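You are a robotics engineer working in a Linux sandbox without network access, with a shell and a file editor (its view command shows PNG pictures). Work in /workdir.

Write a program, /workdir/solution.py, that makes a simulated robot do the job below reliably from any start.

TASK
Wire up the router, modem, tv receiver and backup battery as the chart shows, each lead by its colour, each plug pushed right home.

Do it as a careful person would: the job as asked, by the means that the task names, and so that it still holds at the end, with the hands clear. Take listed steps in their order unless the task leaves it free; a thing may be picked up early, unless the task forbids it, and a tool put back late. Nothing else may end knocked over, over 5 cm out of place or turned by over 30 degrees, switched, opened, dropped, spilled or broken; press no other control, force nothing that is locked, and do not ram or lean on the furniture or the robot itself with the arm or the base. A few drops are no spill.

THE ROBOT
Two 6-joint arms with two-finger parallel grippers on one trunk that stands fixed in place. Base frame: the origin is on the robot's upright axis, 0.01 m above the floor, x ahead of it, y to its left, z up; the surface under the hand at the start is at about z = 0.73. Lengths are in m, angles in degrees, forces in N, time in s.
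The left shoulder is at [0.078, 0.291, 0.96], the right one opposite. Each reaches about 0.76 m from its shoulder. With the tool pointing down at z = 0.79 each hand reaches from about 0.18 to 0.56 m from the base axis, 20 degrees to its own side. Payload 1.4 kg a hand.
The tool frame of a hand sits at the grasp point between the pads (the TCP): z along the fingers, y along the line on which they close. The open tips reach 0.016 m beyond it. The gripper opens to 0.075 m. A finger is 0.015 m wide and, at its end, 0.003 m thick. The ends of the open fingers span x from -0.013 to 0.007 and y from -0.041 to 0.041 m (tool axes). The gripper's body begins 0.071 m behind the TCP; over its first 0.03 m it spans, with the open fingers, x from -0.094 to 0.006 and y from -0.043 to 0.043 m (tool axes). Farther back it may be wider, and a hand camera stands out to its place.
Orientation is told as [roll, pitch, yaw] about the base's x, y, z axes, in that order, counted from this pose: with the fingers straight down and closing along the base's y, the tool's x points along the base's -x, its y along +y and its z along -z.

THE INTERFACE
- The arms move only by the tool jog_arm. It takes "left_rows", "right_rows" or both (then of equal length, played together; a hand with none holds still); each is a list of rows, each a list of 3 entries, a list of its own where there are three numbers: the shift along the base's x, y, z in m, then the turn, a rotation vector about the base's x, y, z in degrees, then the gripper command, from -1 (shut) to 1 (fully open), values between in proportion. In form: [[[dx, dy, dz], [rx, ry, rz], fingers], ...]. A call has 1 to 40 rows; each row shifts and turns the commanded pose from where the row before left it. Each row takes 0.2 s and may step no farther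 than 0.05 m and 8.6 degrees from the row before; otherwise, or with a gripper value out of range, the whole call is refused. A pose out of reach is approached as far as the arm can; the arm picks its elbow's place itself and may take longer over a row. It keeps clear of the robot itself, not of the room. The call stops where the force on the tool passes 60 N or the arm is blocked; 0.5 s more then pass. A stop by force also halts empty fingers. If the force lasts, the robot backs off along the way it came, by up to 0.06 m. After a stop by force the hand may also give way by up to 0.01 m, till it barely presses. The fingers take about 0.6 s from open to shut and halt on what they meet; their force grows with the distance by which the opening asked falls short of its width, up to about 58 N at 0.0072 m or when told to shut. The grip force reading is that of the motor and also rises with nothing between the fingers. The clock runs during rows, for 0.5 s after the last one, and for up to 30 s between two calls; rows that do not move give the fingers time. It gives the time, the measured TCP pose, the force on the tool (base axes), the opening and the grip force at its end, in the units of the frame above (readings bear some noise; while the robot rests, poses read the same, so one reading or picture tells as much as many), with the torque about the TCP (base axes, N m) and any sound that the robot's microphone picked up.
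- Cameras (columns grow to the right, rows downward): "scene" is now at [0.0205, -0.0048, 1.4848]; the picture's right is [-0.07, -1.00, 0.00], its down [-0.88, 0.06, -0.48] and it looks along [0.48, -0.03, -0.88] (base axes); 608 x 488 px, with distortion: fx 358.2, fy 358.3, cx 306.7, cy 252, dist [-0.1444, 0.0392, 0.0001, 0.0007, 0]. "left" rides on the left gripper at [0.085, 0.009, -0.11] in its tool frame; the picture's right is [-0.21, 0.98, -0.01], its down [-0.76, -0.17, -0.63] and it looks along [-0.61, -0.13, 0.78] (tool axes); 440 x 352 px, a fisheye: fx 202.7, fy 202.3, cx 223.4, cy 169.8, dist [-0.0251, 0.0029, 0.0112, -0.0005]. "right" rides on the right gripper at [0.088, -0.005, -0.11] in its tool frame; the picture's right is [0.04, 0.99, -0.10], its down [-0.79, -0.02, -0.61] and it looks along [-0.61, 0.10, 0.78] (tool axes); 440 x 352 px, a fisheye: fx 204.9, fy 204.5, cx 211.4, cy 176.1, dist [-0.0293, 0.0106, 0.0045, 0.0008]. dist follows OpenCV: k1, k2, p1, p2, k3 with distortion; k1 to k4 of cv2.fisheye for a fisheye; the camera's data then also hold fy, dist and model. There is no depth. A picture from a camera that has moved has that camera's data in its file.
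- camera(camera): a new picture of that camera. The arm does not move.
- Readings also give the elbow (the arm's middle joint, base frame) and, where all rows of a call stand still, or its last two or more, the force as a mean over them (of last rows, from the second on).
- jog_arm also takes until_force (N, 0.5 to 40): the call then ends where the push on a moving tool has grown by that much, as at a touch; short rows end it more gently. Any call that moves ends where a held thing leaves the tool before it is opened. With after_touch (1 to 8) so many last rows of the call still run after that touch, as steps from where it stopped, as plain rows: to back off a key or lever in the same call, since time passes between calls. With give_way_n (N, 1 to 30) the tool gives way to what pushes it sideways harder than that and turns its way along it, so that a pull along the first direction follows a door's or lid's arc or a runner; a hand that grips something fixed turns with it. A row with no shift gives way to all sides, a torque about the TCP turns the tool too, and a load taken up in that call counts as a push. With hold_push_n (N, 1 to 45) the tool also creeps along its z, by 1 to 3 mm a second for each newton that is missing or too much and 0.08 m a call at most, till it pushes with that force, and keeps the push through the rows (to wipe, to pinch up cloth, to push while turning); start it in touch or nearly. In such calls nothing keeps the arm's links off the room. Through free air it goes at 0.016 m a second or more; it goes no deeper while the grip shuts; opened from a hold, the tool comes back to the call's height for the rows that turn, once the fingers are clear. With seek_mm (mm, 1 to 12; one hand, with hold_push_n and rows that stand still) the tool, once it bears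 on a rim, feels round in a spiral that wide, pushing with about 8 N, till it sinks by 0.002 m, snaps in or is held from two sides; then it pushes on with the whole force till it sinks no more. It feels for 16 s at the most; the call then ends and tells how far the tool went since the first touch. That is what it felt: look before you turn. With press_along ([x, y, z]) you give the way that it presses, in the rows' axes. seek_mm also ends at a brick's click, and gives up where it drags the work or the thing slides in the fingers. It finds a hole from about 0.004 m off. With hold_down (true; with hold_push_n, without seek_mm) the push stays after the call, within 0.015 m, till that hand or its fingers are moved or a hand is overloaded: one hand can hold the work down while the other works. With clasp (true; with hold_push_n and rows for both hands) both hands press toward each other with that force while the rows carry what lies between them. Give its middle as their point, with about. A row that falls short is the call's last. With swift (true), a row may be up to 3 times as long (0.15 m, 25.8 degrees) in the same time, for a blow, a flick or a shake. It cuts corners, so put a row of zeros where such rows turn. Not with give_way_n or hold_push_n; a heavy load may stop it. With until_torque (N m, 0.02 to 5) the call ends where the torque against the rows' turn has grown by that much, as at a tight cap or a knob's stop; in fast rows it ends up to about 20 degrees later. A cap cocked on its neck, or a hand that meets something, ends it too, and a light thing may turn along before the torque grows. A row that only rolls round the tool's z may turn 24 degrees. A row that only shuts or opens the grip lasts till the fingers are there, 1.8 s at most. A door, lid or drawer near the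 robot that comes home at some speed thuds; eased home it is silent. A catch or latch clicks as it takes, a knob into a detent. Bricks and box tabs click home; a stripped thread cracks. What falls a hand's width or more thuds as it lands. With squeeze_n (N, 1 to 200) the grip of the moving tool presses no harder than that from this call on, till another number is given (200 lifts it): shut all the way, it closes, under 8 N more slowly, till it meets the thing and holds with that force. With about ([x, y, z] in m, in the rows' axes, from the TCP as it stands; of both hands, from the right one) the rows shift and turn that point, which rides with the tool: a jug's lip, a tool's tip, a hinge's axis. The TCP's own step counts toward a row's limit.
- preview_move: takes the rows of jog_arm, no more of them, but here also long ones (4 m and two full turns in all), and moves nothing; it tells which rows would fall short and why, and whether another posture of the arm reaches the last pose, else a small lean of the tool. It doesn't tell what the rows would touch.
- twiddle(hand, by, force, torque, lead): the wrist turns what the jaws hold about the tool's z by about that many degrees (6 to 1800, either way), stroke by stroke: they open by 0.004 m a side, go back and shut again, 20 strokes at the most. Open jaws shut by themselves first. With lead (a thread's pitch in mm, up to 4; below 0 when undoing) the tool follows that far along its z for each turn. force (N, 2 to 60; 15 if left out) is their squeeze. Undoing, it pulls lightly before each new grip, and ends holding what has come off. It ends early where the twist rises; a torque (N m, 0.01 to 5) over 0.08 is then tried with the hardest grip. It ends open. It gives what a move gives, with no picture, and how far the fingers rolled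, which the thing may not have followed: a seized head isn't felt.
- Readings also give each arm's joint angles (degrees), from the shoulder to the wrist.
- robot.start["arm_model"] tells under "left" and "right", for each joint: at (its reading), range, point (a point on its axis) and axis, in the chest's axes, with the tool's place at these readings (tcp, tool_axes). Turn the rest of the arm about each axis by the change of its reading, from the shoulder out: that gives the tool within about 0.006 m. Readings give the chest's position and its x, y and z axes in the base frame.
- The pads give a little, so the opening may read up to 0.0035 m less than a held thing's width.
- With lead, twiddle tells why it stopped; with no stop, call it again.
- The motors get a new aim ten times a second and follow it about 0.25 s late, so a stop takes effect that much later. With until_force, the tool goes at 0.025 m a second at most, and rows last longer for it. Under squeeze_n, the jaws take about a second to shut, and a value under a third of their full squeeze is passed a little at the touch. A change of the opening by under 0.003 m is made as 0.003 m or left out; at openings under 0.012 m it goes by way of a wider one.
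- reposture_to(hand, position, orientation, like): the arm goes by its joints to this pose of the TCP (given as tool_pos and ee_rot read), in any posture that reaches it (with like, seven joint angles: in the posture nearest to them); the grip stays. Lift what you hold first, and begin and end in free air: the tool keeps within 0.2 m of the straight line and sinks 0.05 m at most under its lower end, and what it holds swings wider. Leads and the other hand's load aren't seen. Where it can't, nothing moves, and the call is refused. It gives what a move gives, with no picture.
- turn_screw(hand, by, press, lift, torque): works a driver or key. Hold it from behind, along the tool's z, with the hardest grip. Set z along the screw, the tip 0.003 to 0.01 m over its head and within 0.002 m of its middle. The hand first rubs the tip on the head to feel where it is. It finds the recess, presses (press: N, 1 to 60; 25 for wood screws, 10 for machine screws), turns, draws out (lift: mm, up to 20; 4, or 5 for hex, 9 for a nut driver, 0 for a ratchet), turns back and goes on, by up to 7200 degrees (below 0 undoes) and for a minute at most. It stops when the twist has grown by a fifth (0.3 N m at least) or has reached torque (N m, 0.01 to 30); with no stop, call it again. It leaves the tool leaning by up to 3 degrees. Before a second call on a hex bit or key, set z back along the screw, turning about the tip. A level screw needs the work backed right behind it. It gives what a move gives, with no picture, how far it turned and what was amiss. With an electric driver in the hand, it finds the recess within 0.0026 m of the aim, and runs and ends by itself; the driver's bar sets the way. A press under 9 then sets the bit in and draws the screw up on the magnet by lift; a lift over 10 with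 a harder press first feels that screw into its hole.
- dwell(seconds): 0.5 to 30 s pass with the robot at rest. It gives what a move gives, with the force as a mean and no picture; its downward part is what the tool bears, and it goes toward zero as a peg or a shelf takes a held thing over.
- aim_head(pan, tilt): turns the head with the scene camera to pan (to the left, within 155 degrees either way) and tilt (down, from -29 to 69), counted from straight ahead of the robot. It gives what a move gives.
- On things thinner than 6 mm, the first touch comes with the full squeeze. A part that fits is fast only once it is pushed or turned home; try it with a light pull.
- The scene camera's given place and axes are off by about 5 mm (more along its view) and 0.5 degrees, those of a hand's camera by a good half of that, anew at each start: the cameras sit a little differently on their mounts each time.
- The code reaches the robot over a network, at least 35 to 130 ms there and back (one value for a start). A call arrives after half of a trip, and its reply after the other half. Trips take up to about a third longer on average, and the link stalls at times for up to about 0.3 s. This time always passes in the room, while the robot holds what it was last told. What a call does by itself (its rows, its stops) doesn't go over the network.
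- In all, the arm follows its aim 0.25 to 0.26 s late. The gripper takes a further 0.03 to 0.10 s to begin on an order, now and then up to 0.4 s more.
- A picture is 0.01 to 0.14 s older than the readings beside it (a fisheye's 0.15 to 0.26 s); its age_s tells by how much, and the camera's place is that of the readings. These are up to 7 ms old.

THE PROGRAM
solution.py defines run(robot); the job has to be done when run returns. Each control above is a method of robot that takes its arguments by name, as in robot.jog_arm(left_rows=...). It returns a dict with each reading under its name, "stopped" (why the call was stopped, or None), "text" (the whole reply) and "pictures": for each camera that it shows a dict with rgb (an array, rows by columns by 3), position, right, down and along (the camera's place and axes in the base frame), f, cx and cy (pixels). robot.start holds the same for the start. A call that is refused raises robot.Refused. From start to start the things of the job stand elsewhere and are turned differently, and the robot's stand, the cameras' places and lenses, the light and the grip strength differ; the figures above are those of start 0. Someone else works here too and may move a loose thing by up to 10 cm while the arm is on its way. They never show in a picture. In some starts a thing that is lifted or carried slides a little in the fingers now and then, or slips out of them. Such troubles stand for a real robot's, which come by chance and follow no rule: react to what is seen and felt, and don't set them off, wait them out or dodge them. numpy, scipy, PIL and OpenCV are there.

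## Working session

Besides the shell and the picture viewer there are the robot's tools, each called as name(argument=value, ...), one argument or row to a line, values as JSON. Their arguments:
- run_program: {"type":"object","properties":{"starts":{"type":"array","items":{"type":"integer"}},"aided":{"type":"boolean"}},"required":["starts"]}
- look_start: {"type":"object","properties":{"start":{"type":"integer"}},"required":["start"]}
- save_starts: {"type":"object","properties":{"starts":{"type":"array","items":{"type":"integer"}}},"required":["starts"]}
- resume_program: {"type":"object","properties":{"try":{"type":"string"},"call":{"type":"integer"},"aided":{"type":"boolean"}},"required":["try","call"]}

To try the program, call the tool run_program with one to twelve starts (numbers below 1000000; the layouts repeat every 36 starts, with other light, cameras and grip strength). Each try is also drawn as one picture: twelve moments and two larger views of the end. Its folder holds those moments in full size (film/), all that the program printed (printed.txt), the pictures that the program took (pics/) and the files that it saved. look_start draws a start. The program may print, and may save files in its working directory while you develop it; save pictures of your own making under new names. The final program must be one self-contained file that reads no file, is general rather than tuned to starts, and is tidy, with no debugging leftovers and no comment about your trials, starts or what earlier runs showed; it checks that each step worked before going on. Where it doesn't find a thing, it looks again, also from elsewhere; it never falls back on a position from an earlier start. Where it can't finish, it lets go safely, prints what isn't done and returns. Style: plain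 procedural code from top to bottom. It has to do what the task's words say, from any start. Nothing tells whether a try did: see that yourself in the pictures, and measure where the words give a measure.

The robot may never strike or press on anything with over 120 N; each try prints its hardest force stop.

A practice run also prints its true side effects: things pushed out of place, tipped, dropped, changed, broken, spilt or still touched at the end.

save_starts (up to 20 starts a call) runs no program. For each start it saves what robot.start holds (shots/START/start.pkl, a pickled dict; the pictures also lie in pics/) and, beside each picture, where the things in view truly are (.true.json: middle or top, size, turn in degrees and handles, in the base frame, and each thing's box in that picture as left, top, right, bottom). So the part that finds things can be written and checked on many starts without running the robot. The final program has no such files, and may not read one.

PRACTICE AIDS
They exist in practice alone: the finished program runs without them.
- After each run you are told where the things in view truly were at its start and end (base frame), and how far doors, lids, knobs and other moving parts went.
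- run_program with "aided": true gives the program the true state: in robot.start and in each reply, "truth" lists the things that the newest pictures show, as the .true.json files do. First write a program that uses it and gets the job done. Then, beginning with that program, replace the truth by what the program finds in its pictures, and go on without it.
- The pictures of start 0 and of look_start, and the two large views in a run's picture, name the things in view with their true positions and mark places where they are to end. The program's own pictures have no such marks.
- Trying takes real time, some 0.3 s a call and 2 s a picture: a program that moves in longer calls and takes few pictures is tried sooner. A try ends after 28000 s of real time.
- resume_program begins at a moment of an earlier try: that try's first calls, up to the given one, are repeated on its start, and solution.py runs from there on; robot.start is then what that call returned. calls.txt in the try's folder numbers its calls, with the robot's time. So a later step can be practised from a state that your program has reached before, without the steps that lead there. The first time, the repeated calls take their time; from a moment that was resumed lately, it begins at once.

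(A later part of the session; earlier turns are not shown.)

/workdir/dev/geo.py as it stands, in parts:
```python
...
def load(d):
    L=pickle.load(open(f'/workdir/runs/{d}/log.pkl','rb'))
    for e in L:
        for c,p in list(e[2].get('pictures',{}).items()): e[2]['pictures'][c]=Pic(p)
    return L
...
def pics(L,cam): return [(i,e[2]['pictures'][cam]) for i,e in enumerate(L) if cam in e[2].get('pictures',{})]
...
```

```bash
cd /workdir/dev; cat src/30_arm.py
```

```text
# ---------------------------------------------------------------- the arms

# Joint angles count from the posture with the upper arm upright, the forearm ahead and the tool down.
FINGERS_DOWN = np.diag([-1.0, 1, -1])
LINKS = np.array([[20, 0, 0], [0, 0, 264], [245, 0, 60], [0, 0, -74], [0, 0, 0], [-44, 0, -166.3]]) * MM
JOINT_TURNS = (rot_z, rot_y, rot_y, rot_y, rot_x, rot_z)
JOINT_RANGE = np.array([[-148, 148], [-88, 118], [-64, 85], [-178, -2], [-88, 88], [-118, 118]]) * DEG
STIFFNESS = np.array([80, 80, 80, 10, 10, 10])
FRICTION = np.array([0.35, 0.6, 0.65, 0.6, 0.65, 0.35]) * DEG
TRAVEL_HEIGHT = 0.085

# The fingers are wedges. Their outline in the tool's frame, in mm: by z, the thickness and the front edge's x.
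FINGER_BACK, FINGER_END = 6, 16
FINGER_Z = [-60, -45, -30, -15, 0, 13, 16]
FINGER_THICKNESS = [27, 21, 14.8, 8.5, 4.7, 2.7, 2.2]
FINGER_FRONT = [-75, -52, -39.5, -30, -20, -8, -3]

# What the readings may be off by: the row's place and yaw, then for each arm its joints' zeros and their sag.
ERROR_SIZES = np.r_[[8 * MM] * 3, 0.7 * DEG, np.tile(np.array([1, 1.5, 1.5, 2.5, 2.5, 3, 1, 1, 1]) * DEG, 2)]
ERRORS_OF = {"left": slice(4, 13), "right": slice(13, 22)}


def shoulder_of(hand):
    return np.array([0.06, 0.3 * SIDE[hand], 0.96])


def tool_at(hand, joints):
    """The tool's pose in the base frame at these joint angles."""
    place, axes = shoulder_of(hand), np.eye(3)
    for turn, angle, link in zip(JOINT_TURNS, joints, LINKS):
        axes = axes @ turn(angle)
        place = place + axes @ link
    return make_pose(place, axes @ FINGERS_DOWN)


def joints_for(hand, tool):
    """The joint angles for a tool pose in the base frame; out of reach, the elbow is straight."""
    axes = tool[:3, :3] @ FINGERS_DOWN
    wrist = tool[:3, 3] - axes @ LINKS[5] - shoulder_of(hand)
    swing = np.arctan2(wrist[1], wrist[0])
    m = rot_z(-swing) @ axes
    pitch, lean, roll = np.arctan2(m[0, 2], m[2, 2]), -np.arcsin(m[1, 2]), np.arctan2(m[1, 0], m[1, 1])
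    out, _, up = rot_z(-swing) @ wrist - LINKS[0] - rot_y(pitch) @ LINKS[3]
    upper, fore = LINKS[1, 2], np.linalg.norm(LINKS[2])
    bend = np.arccos(np.clip((out ** 2 + up ** 2 - upper ** 2 - fore ** 2) / (2 * upper * fore), -1, 1))
    lift = np.arctan2(out, up) - np.arctan2(fore * np.sin(bend), upper + fore * np.cos(bend))
    elbow = bend - np.arctan2(LINKS[2, 0], LINKS[2, 2])
    return np.array([swing, lift, elbow, pitch - lift - elbow, lean, roll])


def joint_errors(errors, hand, joints):
    """How far the joints truly are from their readings: zeros, and sag by the weight that each bears."""
    zeros, sag = np.split(errors[ERRORS_OF[hand]], [6])
    upper, fore, tool = np.cumsum(joints[1:4])
    loads = np.array([0.6 * np.sin(upper) + 0.4 * np.cos(fore), np.cos(fore) - 0.3 * np.sin(tool), -np.sin(tool)])
    return zeros + np.r_[0, sag * loads, 0, 0]


def row_pose(job, errors):
    return nudged(job.row, np.r_[errors[:3], 0, 0, errors[3]])


def true_pose(job, hand, reading, errors=None):
    """Where in the row's frame the tool truly is when it reads like this."""
    errors = job.errors if errors is None else errors
    joints = joints_for(hand, reading)
    return inverse(row_pose(job, errors)) @ tool_at(hand, joints + joint_errors(errors, hand, joints))


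def joints_to_read(job, hand, tool):
    """The joint readings at which the tool truly has this pose in the row's frame."""
    joints = joints_for(hand, row_pose(job, job.errors) @ tool)
    return joints - joint_errors(job.errors, hand, joints)


def leeway(job, hand, tool):
    """How far the joint nearest to its end is from it, with the tool at this pose."""
    joints = joints_to_read(job, hand, tool)
    return np.minimum(joints - JOINT_RANGE[:, 0], JOINT_RANGE[:, 1] - joints).min()


def learn(job, misfit, noise):
    """Improves the known errors by one measurement; misfit(errors) is nought where they explain it."""
    errors = job.errors
    for _ in range(2):
        miss = misfit(errors)
        slopes = np.transpose([(misfit(errors + step) - miss) / 1e-5 for step in 1e-5 * np.eye(len(errors))])
        gain = job.doubt @ slopes.T @ np.linalg.inv(slopes @ job.doubt @ slopes.T + noise)
        errors = job.errors - gain @ (miss + slopes @ (job.errors - errors))
    job.errors, job.doubt = errors, job.doubt - gain @ slopes @ job.doubt


def read_pose(job, hand):
    axes = Rotation.from_euler("xyz", job.state[hand + "_ee_rot"], degrees=True).as_matrix()
    return make_pose(job.state[hand + "_tool_pos"], axes @ FINGERS_DOWN)


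def tool_now(job, hand):
    return true_pose(job, hand, read_pose(job, hand))


def joints_now(job, hand):
    return joints_for(hand, read_pose(job, hand))


def lag_of(job, hand):
    """How far each joint trails its aim."""
    return joints_for(hand, job.aim[hand]) - joints_now(job, hand)


def tips_in_tool(tilt):
    """The fingertips' frame: between their lowest corners, level when the fingers lean ahead by the tilt."""
    return make_pose(np.array([FINGER_BACK, 0, FINGER_END]) * MM, FINGERS_DOWN @ rot_y(tilt))


def tool_for(place, yaw, tilt):
    """The tool pose with the fingertips at a place, leaning by the tilt toward the heading yaw."""
    return make_pose(place, rot_z(yaw)) @ inverse(tips_in_tool(tilt))


def finger_corners(opening, side, margin=0.0):
    """Points in the tool's frame whose hull holds one finger, grown by a margin in mm."""
    return np.vstack([corners((front, FINGER_BACK), side * (opening / 2 / MM + np.array([-margin, thick + margin])), [z + margin])
                      for z, thick, front in zip(FINGER_Z, FINGER_THICKNESS, FINGER_FRONT)]) * MM


# ---------------------------------------------------------------- moving

def fell_short(reply):
    return any("out of reach" in key for key in reply)


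def send(job, hand, steps, **options):
    """Plays steps (shift and rotation vector, base axes) on one hand; tells whether all were made."""
    fingers = float(np.clip(job.opening[hand] / 0.0375 - 1, -1, 1))
    for first in range(0, len(steps), 40):
        part = steps[first:first + 40]
        rows = [[step[:3].tolist(), (step[3:] / DEG).tolist(), fingers] for step in part]
        job.state = job.robot.jog_arm(**{hand + "_rows": rows}, **options)
        if job.state["stopped"] or fell_short(job.state) or "hold_push_n" in options:
            job.aim[hand] = read_pose(job, hand)
            return False
        for step in part:
            job.aim[hand] = nudged(job.aim[hand], step)
    return True


def steps_through(aims, stride):
    steps = []
    for start, goal in zip(aims, aims[1:]):
        step = step_between(start, goal)
        count = max(1, int(np.ceil(max(np.linalg.norm(step[:3]) / stride, np.linalg.norm(step[3:]) / (8 * DEG)))))
        steps += [step / count] * count
    return steps


def aim_at(job, hand, *postures, stride=0.035, rest=0):
    """Takes the arm's aim through these joint angles, each kept within its range."""
    aims = [tool_at(hand, np.clip(joints, *(JOINT_RANGE + [1 * DEG, -1 * DEG]).T)) for joints in postures]
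    return send(job, hand, steps_through([job.aim[hand]] + aims, stride) + [np.zeros(6)] * rest)


def move(job, hand, *poses, stride=0.035):
    """Takes the tool through true poses in the row's frame."""
    return aim_at(job, hand, *(joints_to_read(job, hand, pose) for pose in poses), stride=stride)


def ease(job, hand, goal, lead=0.0, stride=0.005):
    """Takes the tool to a near pose, leading each joint by what its friction holds it back; tells the joints' ways."""
    joints = joints_to_read(job, hand, goal)
    ways = np.tanh((joints - joints_now(job, hand)) / (0.35 * FRICTION))
    aim_at(job, hand, joints + job.bias[hand] + ways * job.friction[hand] + lead, stride=stride)
    return ways


def settle(job, hand, goal, within, tries=2):
    """Eases the tool through free air till it is near enough to a pose, and learns how its joints lag."""
    for _ in range(tries):
        miss = step_between(tool_now(job, hand), goal)
        if np.linalg.norm(miss[:3]) < within and np.linalg.norm(miss[3:]) < 1.2 * DEG:
            return
        ways = ease(job, hand, goal)
        unforeseen = np.clip(lag_of(job, hand) - job.bias[hand] - ways * job.friction[hand], -FRICTION, FRICTION) * abs(ways)
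        job.bias[hand] = np.clip(job.bias[hand] + 0.3 * unforeseen, -3 * FRICTION, 3 * FRICTION)
        job.friction[hand] = np.clip(job.friction[hand] + 0.12 * unforeseen * ways, 0.3 * FRICTION, 2.5 * FRICTION)


def lead_for(job, hand, joints, force, point):
    """How far the aim must lead each soft joint for a point of the tool to press with a force, and not tip."""
    tool, force = tool_at(hand, joints), job.row[:3, :3] @ force
    slopes = [(carry(tool_at(hand, joints + step), point) - carry(tool, point)) / 1e-5 for step in 1e-5 * np.eye(6)]
    return slopes @ force / STIFFNESS


def stance_of(tool):
    """The fingertips' place, the heading and the tilt of a tool pose."""
    heading = np.arctan2(-tool[0, 1], tool[1, 1])
    ahead, _, up = rot_z(-heading) @ tool[:3, 2]
    return carry(tool, tips_in_tool(0)[:3, 3]), heading, np.arctan2(ahead, -up)


def bearing(job, hand, place):
    """The heading from an arm's shoulder to a place."""
    x, y, _ = place - carry(inverse(job.row), shoulder_of(hand))
    return np.arctan2(y, x)


def path_to(job, hand, goal, by=()):
    """Poses that take the fingertips by way of some places to a goal, turning the way that the wrist can."""
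    (start, heading, tilt), (end, last_heading, last_tilt) = stance_of(tool_now(job, hand)), stance_of(goal)
    twist, last_twist = wrapped(heading - bearing(job, hand, start)), wrapped(last_heading - bearing(job, hand, end))
    stops = np.array([start, *by, end])
    lengths = np.r_[0, np.cumsum(np.linalg.norm(np.diff(stops, axis=0), axis=1) + 1e-6)]
    count = int(max(lengths[-1] / 0.04, abs(last_twist - twist) / (22 * DEG))) + 2
    poses = []
    for share in np.linspace(0, 1, count)[1:-1]:
        place = np.array([np.interp(share * lengths[-1], lengths, axis) for axis in stops.T])
        poses.append(tool_for(place, bearing(job, hand, place) + twist + share * (last_twist - twist), tilt + share * (last_tilt - tilt)))
    return poses + [goal]


def raised(tool, height=TRAVEL_HEIGHT):
    """The pose, lifted as far as is needed to have the fingertips at this height."""
    return shifted(tool, [0, 0, max(0, height - stance_of(tool)[0][2])])


def travel(job, hand, goal, by=()):
    """Lifts the hand clear of the boxes, takes it over and lowers it to the goal."""
    if stance_of(tool_now(job, hand))[0][2] < TRAVEL_HEIGHT - 0.012:
        move(job, hand, raised(tool_now(job, hand)))
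    return move(job, hand, *path_to(job, hand, raised(goal), by), goal)


def set_fingers(job, hand, opening, rows=1, **options):
    job.opening[hand] = opening
    send(job, hand, [np.zeros(6)] * rows, **options)


def look(job, camera):
    if camera in SIDE:
        send(job, camera, [np.zeros(6)])
    return job.robot.camera(camera=camera)["pictures"][camera]


# ---------------------------------------------------------------- placing the hands by their cameras

def clear_of_hand(job, hand, picture, margin=2.0):
    """Which pixels of a hand's picture show neither the hand nor the dark outside the lens."""
    mask = np.zeros(picture["rgb"].shape[:2], np.uint8)
    cv2.circle(mask, (round(picture["cx"]), round(picture["cy"])), 212, 1, -1)
    for side in (1, -1):
        outline = project(picture, job.mount[hand], finger_corners(job.state[hand + "_grip_width"], side, margin))
        for first in range(0, len(outline) - 4, 4):
            paint_hull(mask, outline[first:first + 8], 0)
    body = corners((-94, 8), np.linspace(-1, 1, 7) * (35 + 500 * job.state[hand + "_grip_width"]), (-58, -200)) * MM
    paint_hull(mask, project(picture, job.mount[hand], body), 0)
    return mask > 0


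def finger_edges(opening):
    """Points on the fingers' outline as their camera sees it, with points just along and just outside it."""
    def outline(z, out):
        half = opening / 2 / MM
        outer = np.c_[z * 0 + FINGER_BACK, half + np.interp(z, FINGER_Z, FINGER_THICKNESS) + out, z]
        inner = np.c_[np.interp(z, FINGER_Z, FINGER_FRONT), z * 0 + half - out, z][5:]
        end = [[FINGER_BACK, half + 1.1 + z[-1] - 13, FINGER_END + out]] * 4
        one = np.vstack([outer, inner, end]) * MM
        return np.vstack([one, one * [1, -1, 1]])
    z = np.linspace(-44, 13, 20)
    return outline(z, 0), outline(z + 0.1, 0), outline(z, 0.1)


def find_mount(picture, grey, told, opening):
    """Where a hand's camera truly sits on the tool, by the outline of the dark fingers."""
    points, along, outside = finger_edges(opening)
    pixels = project(picture, told, points)
    normals = unit(project(picture, told, along) - pixels)[:, ::-1] * [1, -1]
    normals *= np.sign(((project(picture, told, outside) - pixels) * normals).sum(1))[:, None]

    def rise(at):
        return sample(grey, at + normals) - sample(grey, at - normals)

    shifts = corners(range(-18, 19), range(-18, 19), [0])[:, None, :2]
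    pixels = pixels + shifts[np.clip(rise(pixels + shifts), -10, 25).sum(1).argmax()]
    slack, step = np.repeat([3 * MM, 0.4 * DEG], 3), np.zeros(6)
    for reach in (5, 3, 2):
        tried = pixels + np.arange(-reach, reach + 0.01, 0.125)[:, None, None] * normals
        rises = rise(tried)
        weights = np.maximum(rises - 0.7 * rises.max(0), 1e-9)[..., None]
        edges, clear = (tried * weights).sum(0) / weights.sum(0), rises.max(0) > 12

        def misfit(x):
            across = ((project(picture, nudged(told, x * slack), points) - edges) * normals).sum(1)
            return np.r_[across * clear / 0.3, x]

        step = least_squares(misfit, step, loss="soft_l1", f_scale=1.5).x
        pixels = project(picture, nudged(told, step * slack), points)
    return nudged(told, step * slack)


def place_hand(job, hand, picture, reading=None, reaches=(7, 3, 2)):
    """The tool's true pose by the boxes in its camera's picture, or None; the arm's errors are learnt from it."""
    reading = read_pose(job, hand) if reading is None else reading
    guess = true_pose(job, hand, reading) @ job.mount[hand]
    fit = place_camera(picture, guess, job.size, reaches, clear_of_hand(job, hand, picture),
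                       slack=reaches[0] * MM, size_slack=job.size_doubt)
    if fit is None:
        return None
    if fit.marks >= 8:
        share = job.size_doubt ** 2 / (job.size_doubt ** 2 + 0.001 ** 2)
        job.size += share * (fit.size - job.size)
        job.size_doubt = np.sqrt(job.size_doubt ** 2 + share * (fit.spread[6, 6] - job.size_doubt ** 2))
    noise = 4 * fit.spread[:6, :6] + np.diag(np.repeat([1.5 * MM, 0.4 * DEG], 3) ** 2)
    learn(job, lambda errors: step_between(fit.camera, true_pose(job, hand, reading, errors) @ job.mount[hand]), noise)
    return fit.camera @ inverse(job.mount[hand])


def calibrate(job, hand):
    """Shows a hand's camera the boxes from several sides, to learn its mount and the arm's errors."""
    side, shots = SIDE[hand], []
    job.opening[hand] = 0.06
    for x, y, z, yaw, tilt in ((-0.14, 0.26, 0.13, -45, 5), (-0.09, 0.2, 0.1, 0, 30), (-0.03, 0.16, 0.13, -10, 55),
                               (-0.06, 0.04, 0.1, -20, 35), (-0.1, 0.08, 0.11, 45, 25), (-0.1, 0.16, 0.16, 10, 0)):
        pose = tool_for([x, y * side, z], yaw * side * DEG, tilt * DEG)
        if leeway(job, hand, pose) > 3 * DEG:
            move(job, hand, pose)
            shots.append((look(job, hand), read_pose(job, hand)))
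    brightest = np.sort([grey_of(picture) for picture, _ in shots], axis=0)[-3:].mean(0)
    job.mount[hand] = find_mount(shots[0][0], brightest, job.mount[hand], job.state[hand + "_grip_width"])
    return sum(place_hand(job, hand, *shot, reaches=(30, 8, 3, 2)) is not None for shot in shots)


def park(job, hand):
    """Takes a hand up and out to its side, out of the head camera's view of the table."""
    goal = np.array([80 * SIDE[hand], 5, 5, -10, 0, 0]) * DEG
    start = joints_for(hand, shifted(job.aim[hand], [0, 0, max(0, 0.88 - job.aim[hand][2, 3])]))
    if abs(start - goal).max() > 4 * DEG:
        aim_at(job, hand, *np.linspace(start, goal, 5), stride=0.048)


def begin(robot):
    """What the program knows, as it stands at the start."""
    job = SimpleNamespace(robot=robot, state=robot.start, opening={hand: 0.06 for hand in SIDE},
                          errors=np.zeros(len(ERROR_SIZES)), doubt=np.diag(ERROR_SIZES ** 2), size_doubt=0.006)
    job.aim = {hand: read_pose(job, hand) for hand in SIDE}
    job.bias, job.friction = dict.fromkeys(SIDE, np.zeros(6)), dict.fromkeys(SIDE, 0.8 * FRICTION)
    job.mount = {hand: inverse(job.aim[hand]) @ told_camera(robot.start["pictures"][hand]) for hand in SIDE}
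    return job
```

```bash
cd /workdir/dev; cat src/40_plugs.py; cat xh.py; cat build.py
```

```text
# ---------------------------------------------------------------- seeing plugs and leads

# A plug's frame lies in the middle of its body, x toward the metal nose. Millimetres at size 1:
# the body's width and height, then the nose's length, width and height.
PLUGS = {"round": (12, 12, 9.5, 5.5, 5.5), "network": (14.2, 12, 14, 12, 8.3), "flat": (16, 10, 10, 12.3, 4.5)}
HALF_BODY = 13
HUES = {"red": 358, "yellow": 46, "green": 132, "blue": 218}
TABLE_X, TABLE_Y = (-0.235, 0.4), (-0.59, 0.59)


def plug_parts(kind, size):
    """Points in a plug's frame whose hulls are its body, its sleeve and its nose."""
    def ring(x, width, height, rounded):
        turn = np.arange(16) * np.pi / 8 if rounded else np.arange(1, 8, 2) * np.pi / 4
        gain = 0.5 if rounded else 0.5 ** 0.5
        return np.c_[turn * 0 + x, gain * width * np.cos(turn), gain * height * np.sin(turn)] * size * MM

    width, height, length, *nose = PLUGS[kind]
    return (np.vstack([ring(x, width, height, kind == "round") for x in (-HALF_BODY, HALF_BODY)]),
            np.vstack([ring(-HALF_BODY, 7, 7, True), ring(-HALF_BODY - 10, 5, 5, True)]),
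            np.vstack([ring(x, *nose, kind == "round") for x in (HALF_BODY, HALF_BODY + length)]))


def on_table(points, margin=0.0):
    x, y = points[..., 0], points[..., 1]
    return (x > TABLE_X[0] + margin) & (x < TABLE_X[1]) & (y > TABLE_Y[0] + margin) & (y < TABLE_Y[1] - margin)


def meets_box(job, eye, points, margin):
    """Which lines of sight, from the eye through the points, run into a box."""
    hit = np.zeros(points.shape[:-1], bool)
    for box in BOXES:
        ends = (box_corners(box, job.size, margin)[[0, -1]] - eye) / (points - eye + 1e-12)[..., None, :]
        hit |= np.maximum(ends.min(-2).max(-1), 0) < ends.max(-2).min(-1)
    return hit


def colour_maps(rgb, pale):
    """For each bright colour, from 0 to 1, how much the pixels have of it beyond a pale tint."""
    hue, saturation, value = cv2.split(cv2.cvtColor(np.float32(rgb), cv2.COLOR_RGB2HSV))
    strength = np.clip((saturation * np.minimum(value / 0.4, 1) - pale) / 0.35, 0, 1)
    return {colour: np.float32(strength * np.clip(2.5 - abs(wrapped((hue - own) * DEG)) / (12 * DEG), 0, 1))
            for colour, own in HUES.items()}


def table_view(job, picture, camera, free, middle, half, cell):
    """A picture spread out on the table, with a map from 0 to 1 for each lead's colour."""
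    xs, ys = (middle[i] + np.arange(-round(half[i] / cell), round(half[i] / cell) + 1) * cell for i in (0, 1))
    grid = np.stack(np.meshgrid(xs, ys, [6 * MM], indexing="ij"), -1)[:, :, 0]
    pixels = project(picture, camera, grid)
    seen = (sample(np.pad(np.float32(free[1:-1, 1:-1]), 1), pixels) > 0.99) & on_table(grid)
    bare = seen & ~meets_box(job, camera[:3, 3], grid, 3)
    rgb = sample(np.float32(picture["rgb"]), pixels) + 4
    white = np.median(rgb[bare], axis=0) if bare.any() else np.float32([128] * 3)
    rgb /= white
    maps = {colour: found * seen for colour, found in colour_maps(rgb, np.where(bare, 0.1, 0.3)).items()}
    value = rgb.max(-1)
    window = cv2.getStructuringElement(cv2.MORPH_ELLIPSE, (round(16 * MM / cell) * 2 + 1,) * 2)
    ground = cv2.morphologyEx(np.minimum(cv2.GaussianBlur(value, (0, 0), 2), 1.1) * bare, cv2.MORPH_CLOSE, window)
    maps["black"] = np.clip((0.8 - value / (ground + 1e-3)) / 0.3, 0, 1) * np.clip(7 * rgb.min(-1) / value - 4, 0, 1) * bare
    return SimpleNamespace(grid=grid, cell=cell, eye=camera[:3, 3], seen=seen, bare=bare, maps=maps, white=white, rgb=rgb)


def plug_stencil(view, parts, place, heading):
    """Weights that add up to one on the colour map of a plug that lies at about this place."""
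    reach, sight = round(36 * MM / view.cell), place - view.eye

    def shade(points, grown=0.0):
        points = points @ rot_z(heading).T
        flat = (points - points[:, 2:] * sight / sight[2])[:, None, 1::-1] + grown * unit(corners((-1, 0, 1), (-1, 0, 1), [0])[:, :2])
        mask = np.zeros((6 * reach + 3,) * 2, np.float32)
        paint_hull(mask, (flat.reshape(-1, 2) / view.cell + reach) * 3 + 1)
        return cv2.resize(mask, (2 * reach + 1,) * 2, interpolation=cv2.INTER_AREA)

    body, sleeve, nose = parts
    inside, beside = shade(body), 1 - shade(body, 1 * MM)
    zones = ((0.65, inside * (1 - shade(nose))), (0.35, shade(sleeve, -0.5 * MM) * beside),
             (-0.6, shade(body, 4 * MM) * (1 - inside) * (1 - shade(sleeve, 1 * MM))), (-0.4, shade(nose) * beside))
    return sum(weight * zone / max(zone.sum(), 20 * (MM / view.cell) ** 2) for weight, zone in zones)


def search_plug(job, view, colour, kind, near, reach, headings):
    """The place and heading, within reach of a place, at which a plug fits the view best."""
    span = round(36 * MM / view.cell) + round(reach / view.cell)
    middle = np.round((near[:2] - view.grid[0, 0, :2]) / view.cell)
    known = view.bare if colour == "black" else view.seen
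    window = cv2.warpAffine(np.float32(np.where(known, view.maps[colour], 0.3)), np.c_[np.eye(2), span - middle[::-1]],
                            (2 * span + 1,) * 2, borderValue=0.3)
    parts, place, best = plug_parts(kind, job.size), view.grid[0, 0] + np.r_[middle, 0] * view.cell, None
    for heading in headings:
        scores = cv2.matchTemplate(window, np.float32(plug_stencil(view, parts, place, heading)), cv2.TM_CCORR)
        _, score, _, at = cv2.minMaxLoc(scores)
        if best is None or score > best.score:
            shift = (np.array(at[::-1]) - len(scores) // 2) * view.cell
            best = SimpleNamespace(colour=colour, kind=kind, score=score, heading=heading, place=place + np.r_[shift, 0])
    return best


def find_plugs(job, view, colour, kinds, least=0.3):
    """What looks like plugs of a colour on the table, the clearest first."""
    thick = cv2.GaussianBlur(np.float32(view.maps[colour]), (0, 0), 5 * MM / view.cell)
    found = []
    while thick.max() > 0.45 and len(found) < 8:
        place = view.grid[np.unravel_index(thick.argmax(), thick.shape)]
        thick[np.linalg.norm(view.grid - place, axis=-1) < 16 * MM] = 0
        found.append(max((search_plug(job, view, colour, kind, place, 14 * MM, np.arange(0, 360, 7.5) * DEG) for kind in kinds),
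                         key=lambda plug: plug.score))
    plugs = []
    for plug in sorted(found, key=lambda plug: -plug.score):
        offsets = [abs((plug.place - other.place) @ rot_z(other.heading)) for other in plugs]
        if plug.score > least and all(along > 24 * MM or across > 9 * MM for along, across, _ in offsets):
            plugs.append(plug)
    return plugs


def outline_of(picture, camera, pose, hulls):
    """Points, in their own frame, on the outlines of some hulls, and the outward normals in the picture."""
    points, normals = [], []
    for hull in hulls:
        pixels = project(picture, camera, carry(pose, hull))
        order = cv2.convexHull(np.float32(pixels), returnPoints=False)[:, 0]
        for i, j in zip(order, np.roll(order, -1)):
            count = max(1, round(np.linalg.norm(pixels[j] - pixels[i]) / 1.5))
            normal = unit(pixels[j] - pixels[i])[::-1] * [1, -1]
            points += [hull[i] + (hull[j] - hull[i]) * (k + 0.5) / count for k in range(count)]
            normals += [normal * np.sign(normal @ (pixels[i] - pixels.mean(0)))] * count
    return np.array(points), np.array(normals)


def see_held(job, hand, picture, plug, slack):
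    """Where the held plug sits in the tool's frame, by its outline; slack is how far it may have slid and turned."""
    camera, rgb = job.mount[hand], (np.float32(picture["rgb"]) + 4) / job.white[hand]
    free = np.float32(clear_of_hand(job, hand, picture, 0.8))
    if plug.colour == "black":
        likeness = -np.log(rgb.sum(-1)) / 0.6
    else:
        likeness = colour_maps(rgb / rgb.max(-1, keepdims=True), 0.2)[plug.colour]
    hulls = plug_parts(plug.kind, job.size)[:2]
    points, normals = outline_of(picture, camera, plug.held, hulls)

    def moved(step):
        return plug.held @ nudged(np.eye(4), step)

    def standing_out(places):
        pixels = project(picture, camera, places)
        shown = (sample(free, pixels) > 0.5) | (places[..., 0] > FINGER_BACK * MM) & (plug.colour != "black")
        return np.clip(sample(likeness, pixels - 1.8 * normals) - sample(likeness, pixels + 1.8 * normals), -1, 1) * shown

    steps = corners(np.arange(-12, 12.1, 1.5) * MM, np.arange(-7, 7.1, 0.5) * MM, np.arange(-24, 25, 3) * DEG) @ np.eye(6)[[0, 2, 4]]
    scores = standing_out(np.array([carry(moved(step), points) for step in steps])).sum(1)
    step = steps[(scores - np.hypot(1, steps / slack).sum(1)).argmax()]
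    across = np.linspace(-3, 3, 13)[:, None, None]
    for _ in range(5):
        points, normals = outline_of(picture, camera, moved(step), hulls)
        weights = np.clip(standing_out(carry(moved(step), points)[None])[0] * 3 - 0.6, 0, 1)
        pixels = project(picture, camera, carry(moved(step), points))
        profile = sample(rgb, pixels + across * normals)
        inner, outer = profile[:3].mean(0), profile[-3:].mean(0)
        cover = np.clip(((profile - outer) * (inner - outer)).sum(-1) / (((inner - outer) ** 2).sum(-1) + 1e-6), 0, 1)
        edges = pixels + normals * 0.5 * (cover - 0.5).sum(0)[:, None]

        def misfit(x):
            seen = project(picture, camera, carry(moved(x * slack), points))
            return np.r_[((seen - edges) * normals).sum(1) * weights / 0.7, x]

        fit = least_squares(misfit, step / slack, loss="soft_l1", f_scale=0.7)
        step = fit.x * slack
    return moved(step), weights.sum()


U6=np.repeat([MM,DEG],3)
TILT=33*DEG
TABLE_GAP=3*MM
KINDS={'red':('round','flat'),'blue':('network',),'yellow':('network',),'green':('round',),'black':('round',)}
def felt(job,h):
    q=joints_now(job,h)
    return np.linalg.lstsq(np.transpose([lead_for(job,h,q,f,tips_in_tool(0)[:3,3])/FRICTION for f in np.eye(3)]),lag_of(job,h)/FRICTION,rcond=None)[0]
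def show(job,h,tag):
    s=job.state
    P=[t for t in s.get('truth',[]) if 'plug' in t['name']]
    t=min(P,key=lambda t:np.linalg.norm(np.subtract(t['centre'],s[h+'_tool_pos'])),default=None)
    note(tag,'tips',(stance_of(tool_now(job,h))[0]/MM).round(1),'plug',t and (t['centre'],t['yaw'],t.get('tilt'),t['foot_top_z']),'F',felt(job,h).round(1),'w',s[h+'_grip_width'],s['stopped'] or '',s.get('heard',''),'SHORT'*fell_short(s))
def socket(job,i):
    return [on_box(b,[0,s[2],SOCKET_Z],job.size) for b in BOXES for s in b[8]][i]
def head_view(job):
    pic=look(job,'scene')
    return table_view(job,pic,job.head,np.ones(pic['rgb'].shape[:2],bool),[0.0,0],[.24,.6],.002)
def relook(job,h,plug,reach,turn,floor=0):
    pic=look(job,h)
    cam=shifted(tool_now(job,h),[0,0,-floor])@job.mount[h]
    v=table_view(job,pic,cam,clear_of_hand(job,h,pic,1),plug.place,[.07,.07],.00075)
    job.white[h]=v.white
    p=search_plug(job,v,plug.colour,plug.kind,plug.place,reach,plug.heading+np.arange(-turn,turn+1,3)*DEG)
    note('  relook',p.place/MM,round(p.heading/DEG),round(p.score,2))
    return p
def press(job,h,pose,force,point,rest=0):
    q=joints_to_read(job,h,pose)
    return aim_at(job,h,q+lead_for(job,h,q,force,point),stride=0.008,rest=rest)
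def grab(job,h,plug,turned,tilt):
    def grip(z):
        d=rot_z(plug.heading+turned)[:,0]
        return tool_for(plug.place*[1,1,0]-d*(0.004 if turned else 0.0095*job.size)+[0,0,z],plug.heading+turned,tilt)
    job.opening[h]=0.03
    note('leeway',leeway(job,h,grip(0))/DEG)
    travel(job,h,grip(.07));plug=relook(job,h,plug,.015,15)
    move(job,h,grip(.022));settle(job,h,grip(.022),1.5*MM,1);plug=relook(job,h,plug,.008,9)
    settle(job,h,grip(.008),1.5*MM,2);show(job,h,'low')
    for i in range(3):
        z=stance_of(tool_now(job,h))[0][2]
        press(job,h,grip(z),[0,0,-4.5],tips_in_tool(0)[:3,3]);show(job,h,'down')
        if stance_of(tool_now(job,h))[0][2]>z-0.7*MM: break
    floor=stance_of(tool_now(job,h))[0][2]-TABLE_GAP
    plug=relook(job,h,plug,.008,6,floor)
    note('  grip miss',rot_z(-plug.heading-turned)@step_between(tool_now(job,h),grip(floor+TABLE_GAP))[:3]/MM)
    press(job,h,tool_now(job,h),[0,0,-1.5],tips_in_tool(0)[:3,3])
    set_fingers(job,h,0,2);show(job,h,'shut')
    T=shifted(tool_now(job,h),[0,0,-floor]);place,heading,t=stance_of(T)
    along=(plug.place-place)@rot_z(heading)[:,0]
    plug.held=tips_in_tool(t)@make_pose([along,0,PLUGS[plug.kind][1]/2*job.size*MM-TABLE_GAP],rot_z(turned))
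    inhand(job,h,plug,look(job,h),tilt,np.array([3,1,.7,1,1,1])*U6)
    move(job,h,raised(tool_now(job,h)));inhand(job,h,plug,look(job,h),tilt);show(job,h,'up')
    plug.floor=floor
    return plug
def inhand(job,h,plug,pic,tilt=TILT,slack=np.array([2,1,1,1,3,1])*U6):
    plug.held,n=see_held(job,h,pic,plug,slack)
    note('  held',step_between(np.eye(4),inverse(tips_in_tool(tilt))@plug.held)/U6,round(n))
def lay(job,h,plug,place,heading):
    goal=make_pose([*place,PLUGS[plug.kind][1]/2*MM],rot_z(heading))@inverse(plug.held)
    note('lay leeway',leeway(job,h,goal)/DEG)
    travel(job,h,shifted(goal,[0,0,.01]));settle(job,h,shifted(goal,[0,0,-.002]),2*MM,1);show(job,h,'laid')
    set_fingers(job,h,0.03);show(job,h,'open')
    plug.place=np.array([*place,.006]);plug.heading=heading
    move(job,h,raised(tool_now(job,h)));show(job,h,'free')
    return relook(job,h,plug,.03,90)
def nose_of(job,plug): return plug.held@make_pose([(HALF_BODY+PLUGS[plug.kind][2])*job.size*MM,0,0])
def where(job,h,plug,S,refit=True):
    pic=look(job,h);T=place_hand(job,h,pic)
    if refit: inhand(job,h,plug,pic)
    note('  nose',step_between(make_pose(S),T@nose_of(job,plug))/U6);return T
def line_up(job,h,plug,S,off,n=3):
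    for it in range(n):
        T=where(job,h,plug,S,it==0)
        G=make_pose(S+off)@inverse(nose_of(job,plug))
        if np.linalg.norm(((T@nose_of(job,plug))[:3,3]-S-off)*[.3,1,1])<0.4*MM: break
        settle(job,h,tool_now(job,h)@inverse(T)@G,0.3*MM)
def push(job,h,plug,forces,T0=None):
    T0=tool_now(job,h) if T0 is None else T0
    for F in forces:
        ok=press(job,h,shifted(T0,(tool_now(job,h)-T0)[:3,3]*[1,0,0]),[F,0,0],nose_of(job,plug)[:3,3],1)
        show(job,h,f'push {F}')
        if not ok or 'heard' in job.state: break
    return 'heard' in job.state
def relax(job,h):
    aim_at(job,h,*(joints_now(job,h)+s*lag_of(job,h) for s in (.75,.5,.25,0)));aim_at(job,h,joints_now(job,h))
def leave(job,h):
    set_fingers(job,h,0.028);show(job,h,'open')
    move(job,h,shifted(tool_now(job,h),[-.006,0,.03]),shifted(tool_now(job,h),[-.02,0,.065]));look(job,h);show(job,h,'away')
import sys,glob,pickle,base64
src=''.join(open(f).read() for f in sorted(glob.glob('/workdir/dev/src/*.py'))).rstrip()+'\n'
open('/workdir/dev/lib.py','w').write(src)
a=sys.argv[1:]
extra=''
for x in list(a):
    if ':' in x:
        a.remove(x);r,i=x.split(':');i=int(i)
        L=pickle.load(open(f'/workdir/runs/{r}/log.pkl','rb'))
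        assert L[i][0]=='camera',[(k,L[k][0]) for k in range(i-3,i+4)]
        extra=f"\n_SNAP={base64.b64encode(pickle.dumps(L[i][3]))!r}\n"+'''
def resume(robot):
    import base64
    _JOB[0]=SimpleNamespace(**_pk.loads(base64.b64decode(_SNAP)));_JOB[0].robot=robot
    return _JOB[0]
'''
if a:
    if a[0]=='final': open('/workdir/solution.py','w').write(src)
    else: open('/workdir/solution.py','w').write(src+'\n\n'+''.join(open('/workdir/dev/'+f).read() for f in a if f!='dev')+open('/workdir/dev/wrap.py').read()+extra)
```

```bash
cd /workdir/dev; cat wrap.py geo.py ov.py mont.py x1.py; cat d4.py; cat last.sh; ls ../runs; ls ../shots | head -50
```

```text
import pickle as _pk, sys as _sys, traceback as _tb, copy as _cp
np.set_printoptions(precision=2,suppress=True,linewidth=200)
_JOB=[None]
class _Log:
    def __init__(s,robot):
        s.r=robot; s.log=[('start',{},dict(robot.start),None,'')]; s.start=robot.start; s.Refused=robot.Refused
    def __getattr__(s,n):
        f=getattr(s.r,n)
        def g(**k):
            r=f(**k); j=_JOB[0]; snap=None
            if j is not None:
                snap=_cp.deepcopy({a:b for a,b in vars(j).items() if a not in('robot','scene','clutter')}) if n=='camera' else {'aim':dict(j.aim)}
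            e=dict(r)
            if n=='camera': e['pictures']={c:{a:b for a,b in p.items() if a!='rgb'}|{'png':cv2.imencode('.png',p['rgb'])[1]} for c,p in r['pictures'].items()}
            s.log.append((n,k,e,snap,'/'.join(x.name for x in _tb.extract_stack()[-7:-1])))
            return r
        return g
_run=run; _begin=begin; _print=print; _OUT=[None]
def begin(robot):
    _JOB[0]=_begin(robot); return _JOB[0]
def note(*a):
    j=_JOB[0]; _print(f"[{len(j.robot.log)-1} {j.state['clock']}]" if j else '',*a,file=_OUT[0],flush=True)
def print(*a):
    note('PRINT',*a); _print(*a)
def run(robot):
    R=_Log(robot); _OUT[0]=open('out.txt','w')
    try: _run(R)
    except Exception: note(_tb.format_exc()); raise
    finally:
        _pk.dump(R.log,open('log.pkl','wb')); _OUT[0].close()
import numpy as np, cv2, pickle, json
from scipy.spatial.transform import Rotation as Rot
np.set_printoptions(precision=4,suppress=True,linewidth=200)
class Pic(dict):
    def __missing__(s,k):
        if k!='rgb': raise KeyError(k)
        return cv2.imdecode(s['png'],1)
def load(d):
    L=pickle.load(open(f'/workdir/runs/{d}/log.pkl','rb'))
    for e in L:
        for c,p in list(e[2].get('pictures',{}).items()): e[2]['pictures'][c]=Pic(p)
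    return L
def jobat(L,i):
    from types import SimpleNamespace
    import copy
    return SimpleNamespace(**copy.deepcopy(L[i][3]))
def pics(L,cam): return [(i,e[2]['pictures'][cam]) for i,e in enumerate(L) if cam in e[2].get('pictures',{})]
def campose(p): return np.array([p['right'],p['down'],p['along']]).T,np.array(p['position'])
def lens(p,X):
    x,y,z=X[...,0],X[...,1],X[...,2];k=p['dist']
    if p['model']=='fisheye':
        r=np.hypot(x,y)+1e-12;t=np.arctan2(r,z);t2=t*t
        s=t*(1+t2*(k[0]+t2*(k[1]+t2*(k[2]+t2*k[3]))))/r
        u,v=x*s,y*s
    else:
        x=x/z;y=y/z;r2=x*x+y*y;s=1+r2*(k[0]+r2*(k[1]+r2*k[4]))
        u=x*s+2*k[2]*x*y+k[3]*(r2+2*x*x);v=y*s+k[2]*(r2+2*y*y)+2*k[3]*x*y
    return np.stack([p['f']*u+p['cx'],p['fy']*v+p['cy']],-1)
def proj(p,P,pose=None):
    R,t=pose or campose(p); return lens(p,(np.asarray(P)-t)@R)
def ortho(p,o,du,dv,w,h,pose=None):
    P=np.array(o)+np.arange(w)[None,:,None]*np.array(du)+np.arange(h)[:,None,None]*np.array(dv)
    uv=proj(p,P,pose).astype(np.float32)
    return cv2.remap(p['rgb'],uv[...,0],uv[...,1],cv2.INTER_CUBIC)
def save(f,im): cv2.imwrite(f,im[...,::-1] if im.ndim==3 else im)
from lib import *
from geo import *
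def ring(x,w,h,rnd):
    if rnd:
        a=np.arange(16)*np.pi/8;return np.c_[a*0+x,w/2*np.cos(a),h/2*np.sin(a)]
    return np.array([[x,w/2,h/2],[x,-w/2,h/2],[x,-w/2,-h/2],[x,w/2,-h/2]])
class View:
    def __init__(s,pic,c,r=45,k=8,gain=1):
        s.pic=pic;s.k=k;s.o=np.round(c).astype(int)-r
        s.im=cv2.warpAffine(pic['rgb'],np.array([[k,0,-s.o[0]*k],[0,k,-s.o[1]*k]],float),(2*r*k,2*r*k),flags=cv2.INTER_CUBIC)
        s.im=np.uint8(255*(s.im/255)**(1/gain))
    def line(s,cam,P,col,closed=False):
        u=(project(s.pic,cam,P)-s.o)*s.k;cv2.polylines(s.im,[np.int32(u*16)],closed,col,1,cv2.LINE_AA,4)
    def fingers(s,mount,w):
        for sd in (1,-1):
            c=finger_corners(w,sd).reshape(-1,4,3)
            for j in range(4): s.line(mount,c[:,j],(255,0,255))
    def out(s): return s.im[::-1,::-1]
U6=np.repeat([MM,DEG],3)
def draw_plug(v,cam,pose,kind,size,col):
    for P in plug_parts(kind,size):
        P=carry(pose,P);n=len(P)//2
        v.line(cam,P[:n],col,True);v.line(cam,P[n:],col,True)
        if n==4:
            for j in range(4): v.line(cam,P[j::4],col)
import sys
from PIL import Image, ImageDraw
def mont(files,out,cols=3,scale=1.5,rot=True,crop=None):
    ims=[]
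    for f in files:
        im=Image.open(f).convert('RGB')
        if rot and 'scene' not in f and im.size==(440,352): im=im.rotate(180)
        if crop: im=im.crop(crop)
        im=im.resize((int(im.width*scale),int(im.height*scale)),Image.BICUBIC)
        ImageDraw.Draw(im).text((3,3),'/'.join(f.split('/')[-3::2]),fill=(255,255,0))
        ims.append(im)
    w=max(i.width for i in ims);h=max(i.height for i in ims)
    W=Image.new('RGB',(w*cols,h*((len(ims)+cols-1)//cols)))
    for i,im in enumerate(ims): W.paste(im,(w*(i%cols),h*(i//cols)))
    W.save(out)
if __name__=='__main__':
    a=sys.argv[1:]
    crop=None
    if ',' in a[2]: crop=tuple(map(int,a.pop(2).split(',')))
    mont(a[2:],'/tmp/m.png',int(a[0]),float(a[1]),crop=crop)
def truth(job,name):
    out=[]
    W=inverse(row_pose(job,job.errors))
    for t in job.state['truth']:
        if name in t['name'] and 'plug' in t['name']:
            out.append((carry(W,t['centre']),(t['yaw']+90)*DEG+np.arctan2(W[1,0],W[0,0]),t))
    return out
def show(job,h,tag,name):
    s=job.state
    T=tool_now(job,h)@tips_in_tool(30*DEG)
    t=min(truth(job,name),key=lambda t:np.linalg.norm(t[0]-T[:3,3]),default=None)
    note(tag,'tips',(T[:3,3]/MM).round(1),'plug',t and ((t[0]/MM).round(1),round(t[1]/DEG)%180,t[2]['tilt']),'F',force_now(job,h).round(1),'w',s[h+'_grip_width'],s['stopped'],{k:v for k,v in s.items() if k not in job.robot.start and 'allow' not in k and 'mean' not in k})
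def socket(job,i):
    return [on_box(b,[0,s[2],SOCKET_Z],job.size) for b in BOXES for s in b[8]][i]
def startup(robot):
    job=begin(robot)
    for h in SIDE: park(job,h)
    job.row,job.head,job.size=find_row(look(job,'scene'))
    for h in SIDE:
        m=job.mount[h]
        n=calibrate(job,h); park(job,h); note(h,n,job.size,job.size_doubt,step_between(m,job.mount[h])/np.repeat([MM,DEG],3))
    note(job.errors[:3]/MM,job.errors[3:]/DEG,row_pose(job,job.errors)[:3,3])
    look(job,'scene'); send(job,'left',[np.zeros(6)])
    return job
def run(robot):
    job=startup(robot)
    h='left';TILT=30*DEG
    for n,(p,yaw,t) in enumerate(truth(job,'green')[::-1]):
        d=np.array([np.cos(yaw),np.sin(yaw),0]);g=p*[1,1,0]-0.009*d
        job.opening[h]=0.028
        move(job,h,tool_for(g+[0,0,.12],yaw,TILT),tool_for(g+[0,0,.02],yaw,TILT));look(job,h)
        move(job,h,tool_for(g+[0,0,-.012],yaw,TILT),stride=0.004,until_force=8);show(job,h,'down','green');look(job,h);show(job,h,'down','green')
        set_fingers(job,h,0,2);show(job,h,'shut','green');look(job,h)
        move(job,h,tool_for(g+[0,0,.05],yaw,TILT));look(job,h);show(job,h,'up','green')
        S=socket(job,[4,6][n])
        P=tool_for(S+[-0.06,0,-0.006],0,TILT)
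        move(job,h,shifted(P,[-.03,0,0.02]),P)
        for it in range(4):
            T=place_hand(job,h,look(job,h));show(job,h,'pre','green')
            G=tool_for(S+[-0.045,0,-0.006],0,TILT)
            e=step_between(T,G);note('err',e/np.repeat([MM,DEG],3))
            P=nudged(P,e*(1 if it==0 else .7))
            if it<3: move(job,h,P)
        ax=job.row[:3,0]
        if n==0:
            for i in range(16):
                send(job,h,[np.r_[ax*0.003,0,0,0]]);show(job,h,'push','green')
                if i%3==2: T=place_hand(job,h,look(job,h)); note(((T@tips_in_tool(TILT))[:3,3]-S)/MM)
                if force_now(job,h)[0]<-35: break
        else:
            send(job,h,[np.zeros(6)]*10,hold_push_n=25,seek_mm=5,press_along=ax.tolist());show(job,h,'seek','green');note(job.state['text'])
        T=place_hand(job,h,look(job,h)); note(((T@tips_in_tool(TILT))[:3,3]-S)/MM);show(job,h,'after','green')
        set_fingers(job,h,0.026);show(job,h,'open','green')
        move(job,h,shifted(tool_now(job,h),[-.015,0,.04]));look(job,h);show(job,h,'away','green')
        move(job,h,shifted(tool_now(job,h),[-.05,0,.08]))
    park(job,h);look(job,'scene')
from lib import *
from geo import *
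import time
KINDS={'red':('round','flat'),'blue':('network',),'yellow':('network',),'green':('round',),'black':('round',)}
ims=[]
for s in range(12):
    L=load(f'004_start{s}');ps=pics(L,'scene');i,pic=ps[1]
    row,head,size=find_row(pic);job=SimpleNamespace(size=size)
    tr=[e[2]['truth'] for e in L[i:] if 'truth' in e[2]][0]
    t0=time.time()
    v=table_view(job,pic,head,np.ones(pic['rgb'].shape[:2],bool),[0.02,0],[.26,.6],.002)
    im=np.uint8(np.clip(v.rgb*140,0,255));out=[]
    for c,k in KINDS.items():
        for p in find_plugs(job,v,c,k):
            T=[(np.linalg.norm((carry(inverse(row),t['centre'])-p.place)[:2]),t) for t in tr if c in t['name'] and 'plug' in t['name']]
            d,t=min(T,key=lambda x:x[0]);da=wrapped((t['yaw']+90)*DEG-np.arctan2(row[1,0],row[0,0])-p.heading)/DEG
            out.append(f"{c[:3]}{p.kind[0] if p.kind in t['name'] else '!'} {p.score:.2f}/{d/MM:.0f}/{da:.0f}")
            a=(p.place-v.grid[0,0])[1::-1]/v.cell;b=a+np.array([np.sin(p.heading),np.cos(p.heading)])*20
            cv2.line(im,tuple(np.int32(a*16)),tuple(np.int32(b*16)),(255,0,255),1,cv2.LINE_AA,4)
    print(s,round(time.time()-t0,1),'  '.join(out));ims.append(im[::-1,::-1])
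save('/tmp/m.png',np.vstack([np.hstack(ims[i:i+3]) for i in range(0,len(ims),3)]))
cd /workdir; ls -d runs/* | tail -1
003_start0
004_start0
004_start1
004_start10
004_start11
004_start2
004_start3
004_start4
004_start5
004_start6
004_start7
004_start8
004_start9
005_start0
006_start0
007_start0
008_start0
009_start0
010_start0
011_start0
012_start0
013_start0
014_start0
015_start0
0
1
10
11
12
13
14
15
16
17
18
19
2
20
21
22
23
24
25
26
27
28
29
3
30
31
32
33
34
35
4
5
6
7
8
9
```

```bash
cd /workdir/dev; python3 - <<'E'
from geo import *
import cv2,numpy as np
ims=[]
for s in (0,1,2,3):
    L=load(f'004_start{s}')
    p=pics(L,'scene')[1]
    p=p if isinstance(p,dict) else p[0]
    ims.append(cv2.resize(p['rgb'][:,:,::-1],None,fx=1.6,fy=1.6,interpolation=cv2.INTER_CUBIC))
cv2.imwrite('/tmp/m.png',np.vstack([np.hstack(ims[:2]),np.hstack(ims[2:])]))
E
```

```text
Traceback (most recent call last):
  File "<stdin>", line 8, in <module>
TypeError: 'int' object is not subscriptable
```

```bash
cd /workdir/dev; python3 - <<'E'
from geo import *
import cv2,numpy as np
ims=[]
for s in (0,1,2,3):
    L=load(f'004_start{s}')
    p=pics(L,'scene')[1][1]
    ims.append(cv2.resize(p['rgb'][:,:,::-1],None,fx=1.6,fy=1.6,interpolation=cv2.INTER_CUBIC))
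cv2.imwrite('/tmp/m.png',np.vstack([np.hstack(ims[:2]),np.hstack(ims[2:])]))
E
```

```text
(no output)
```

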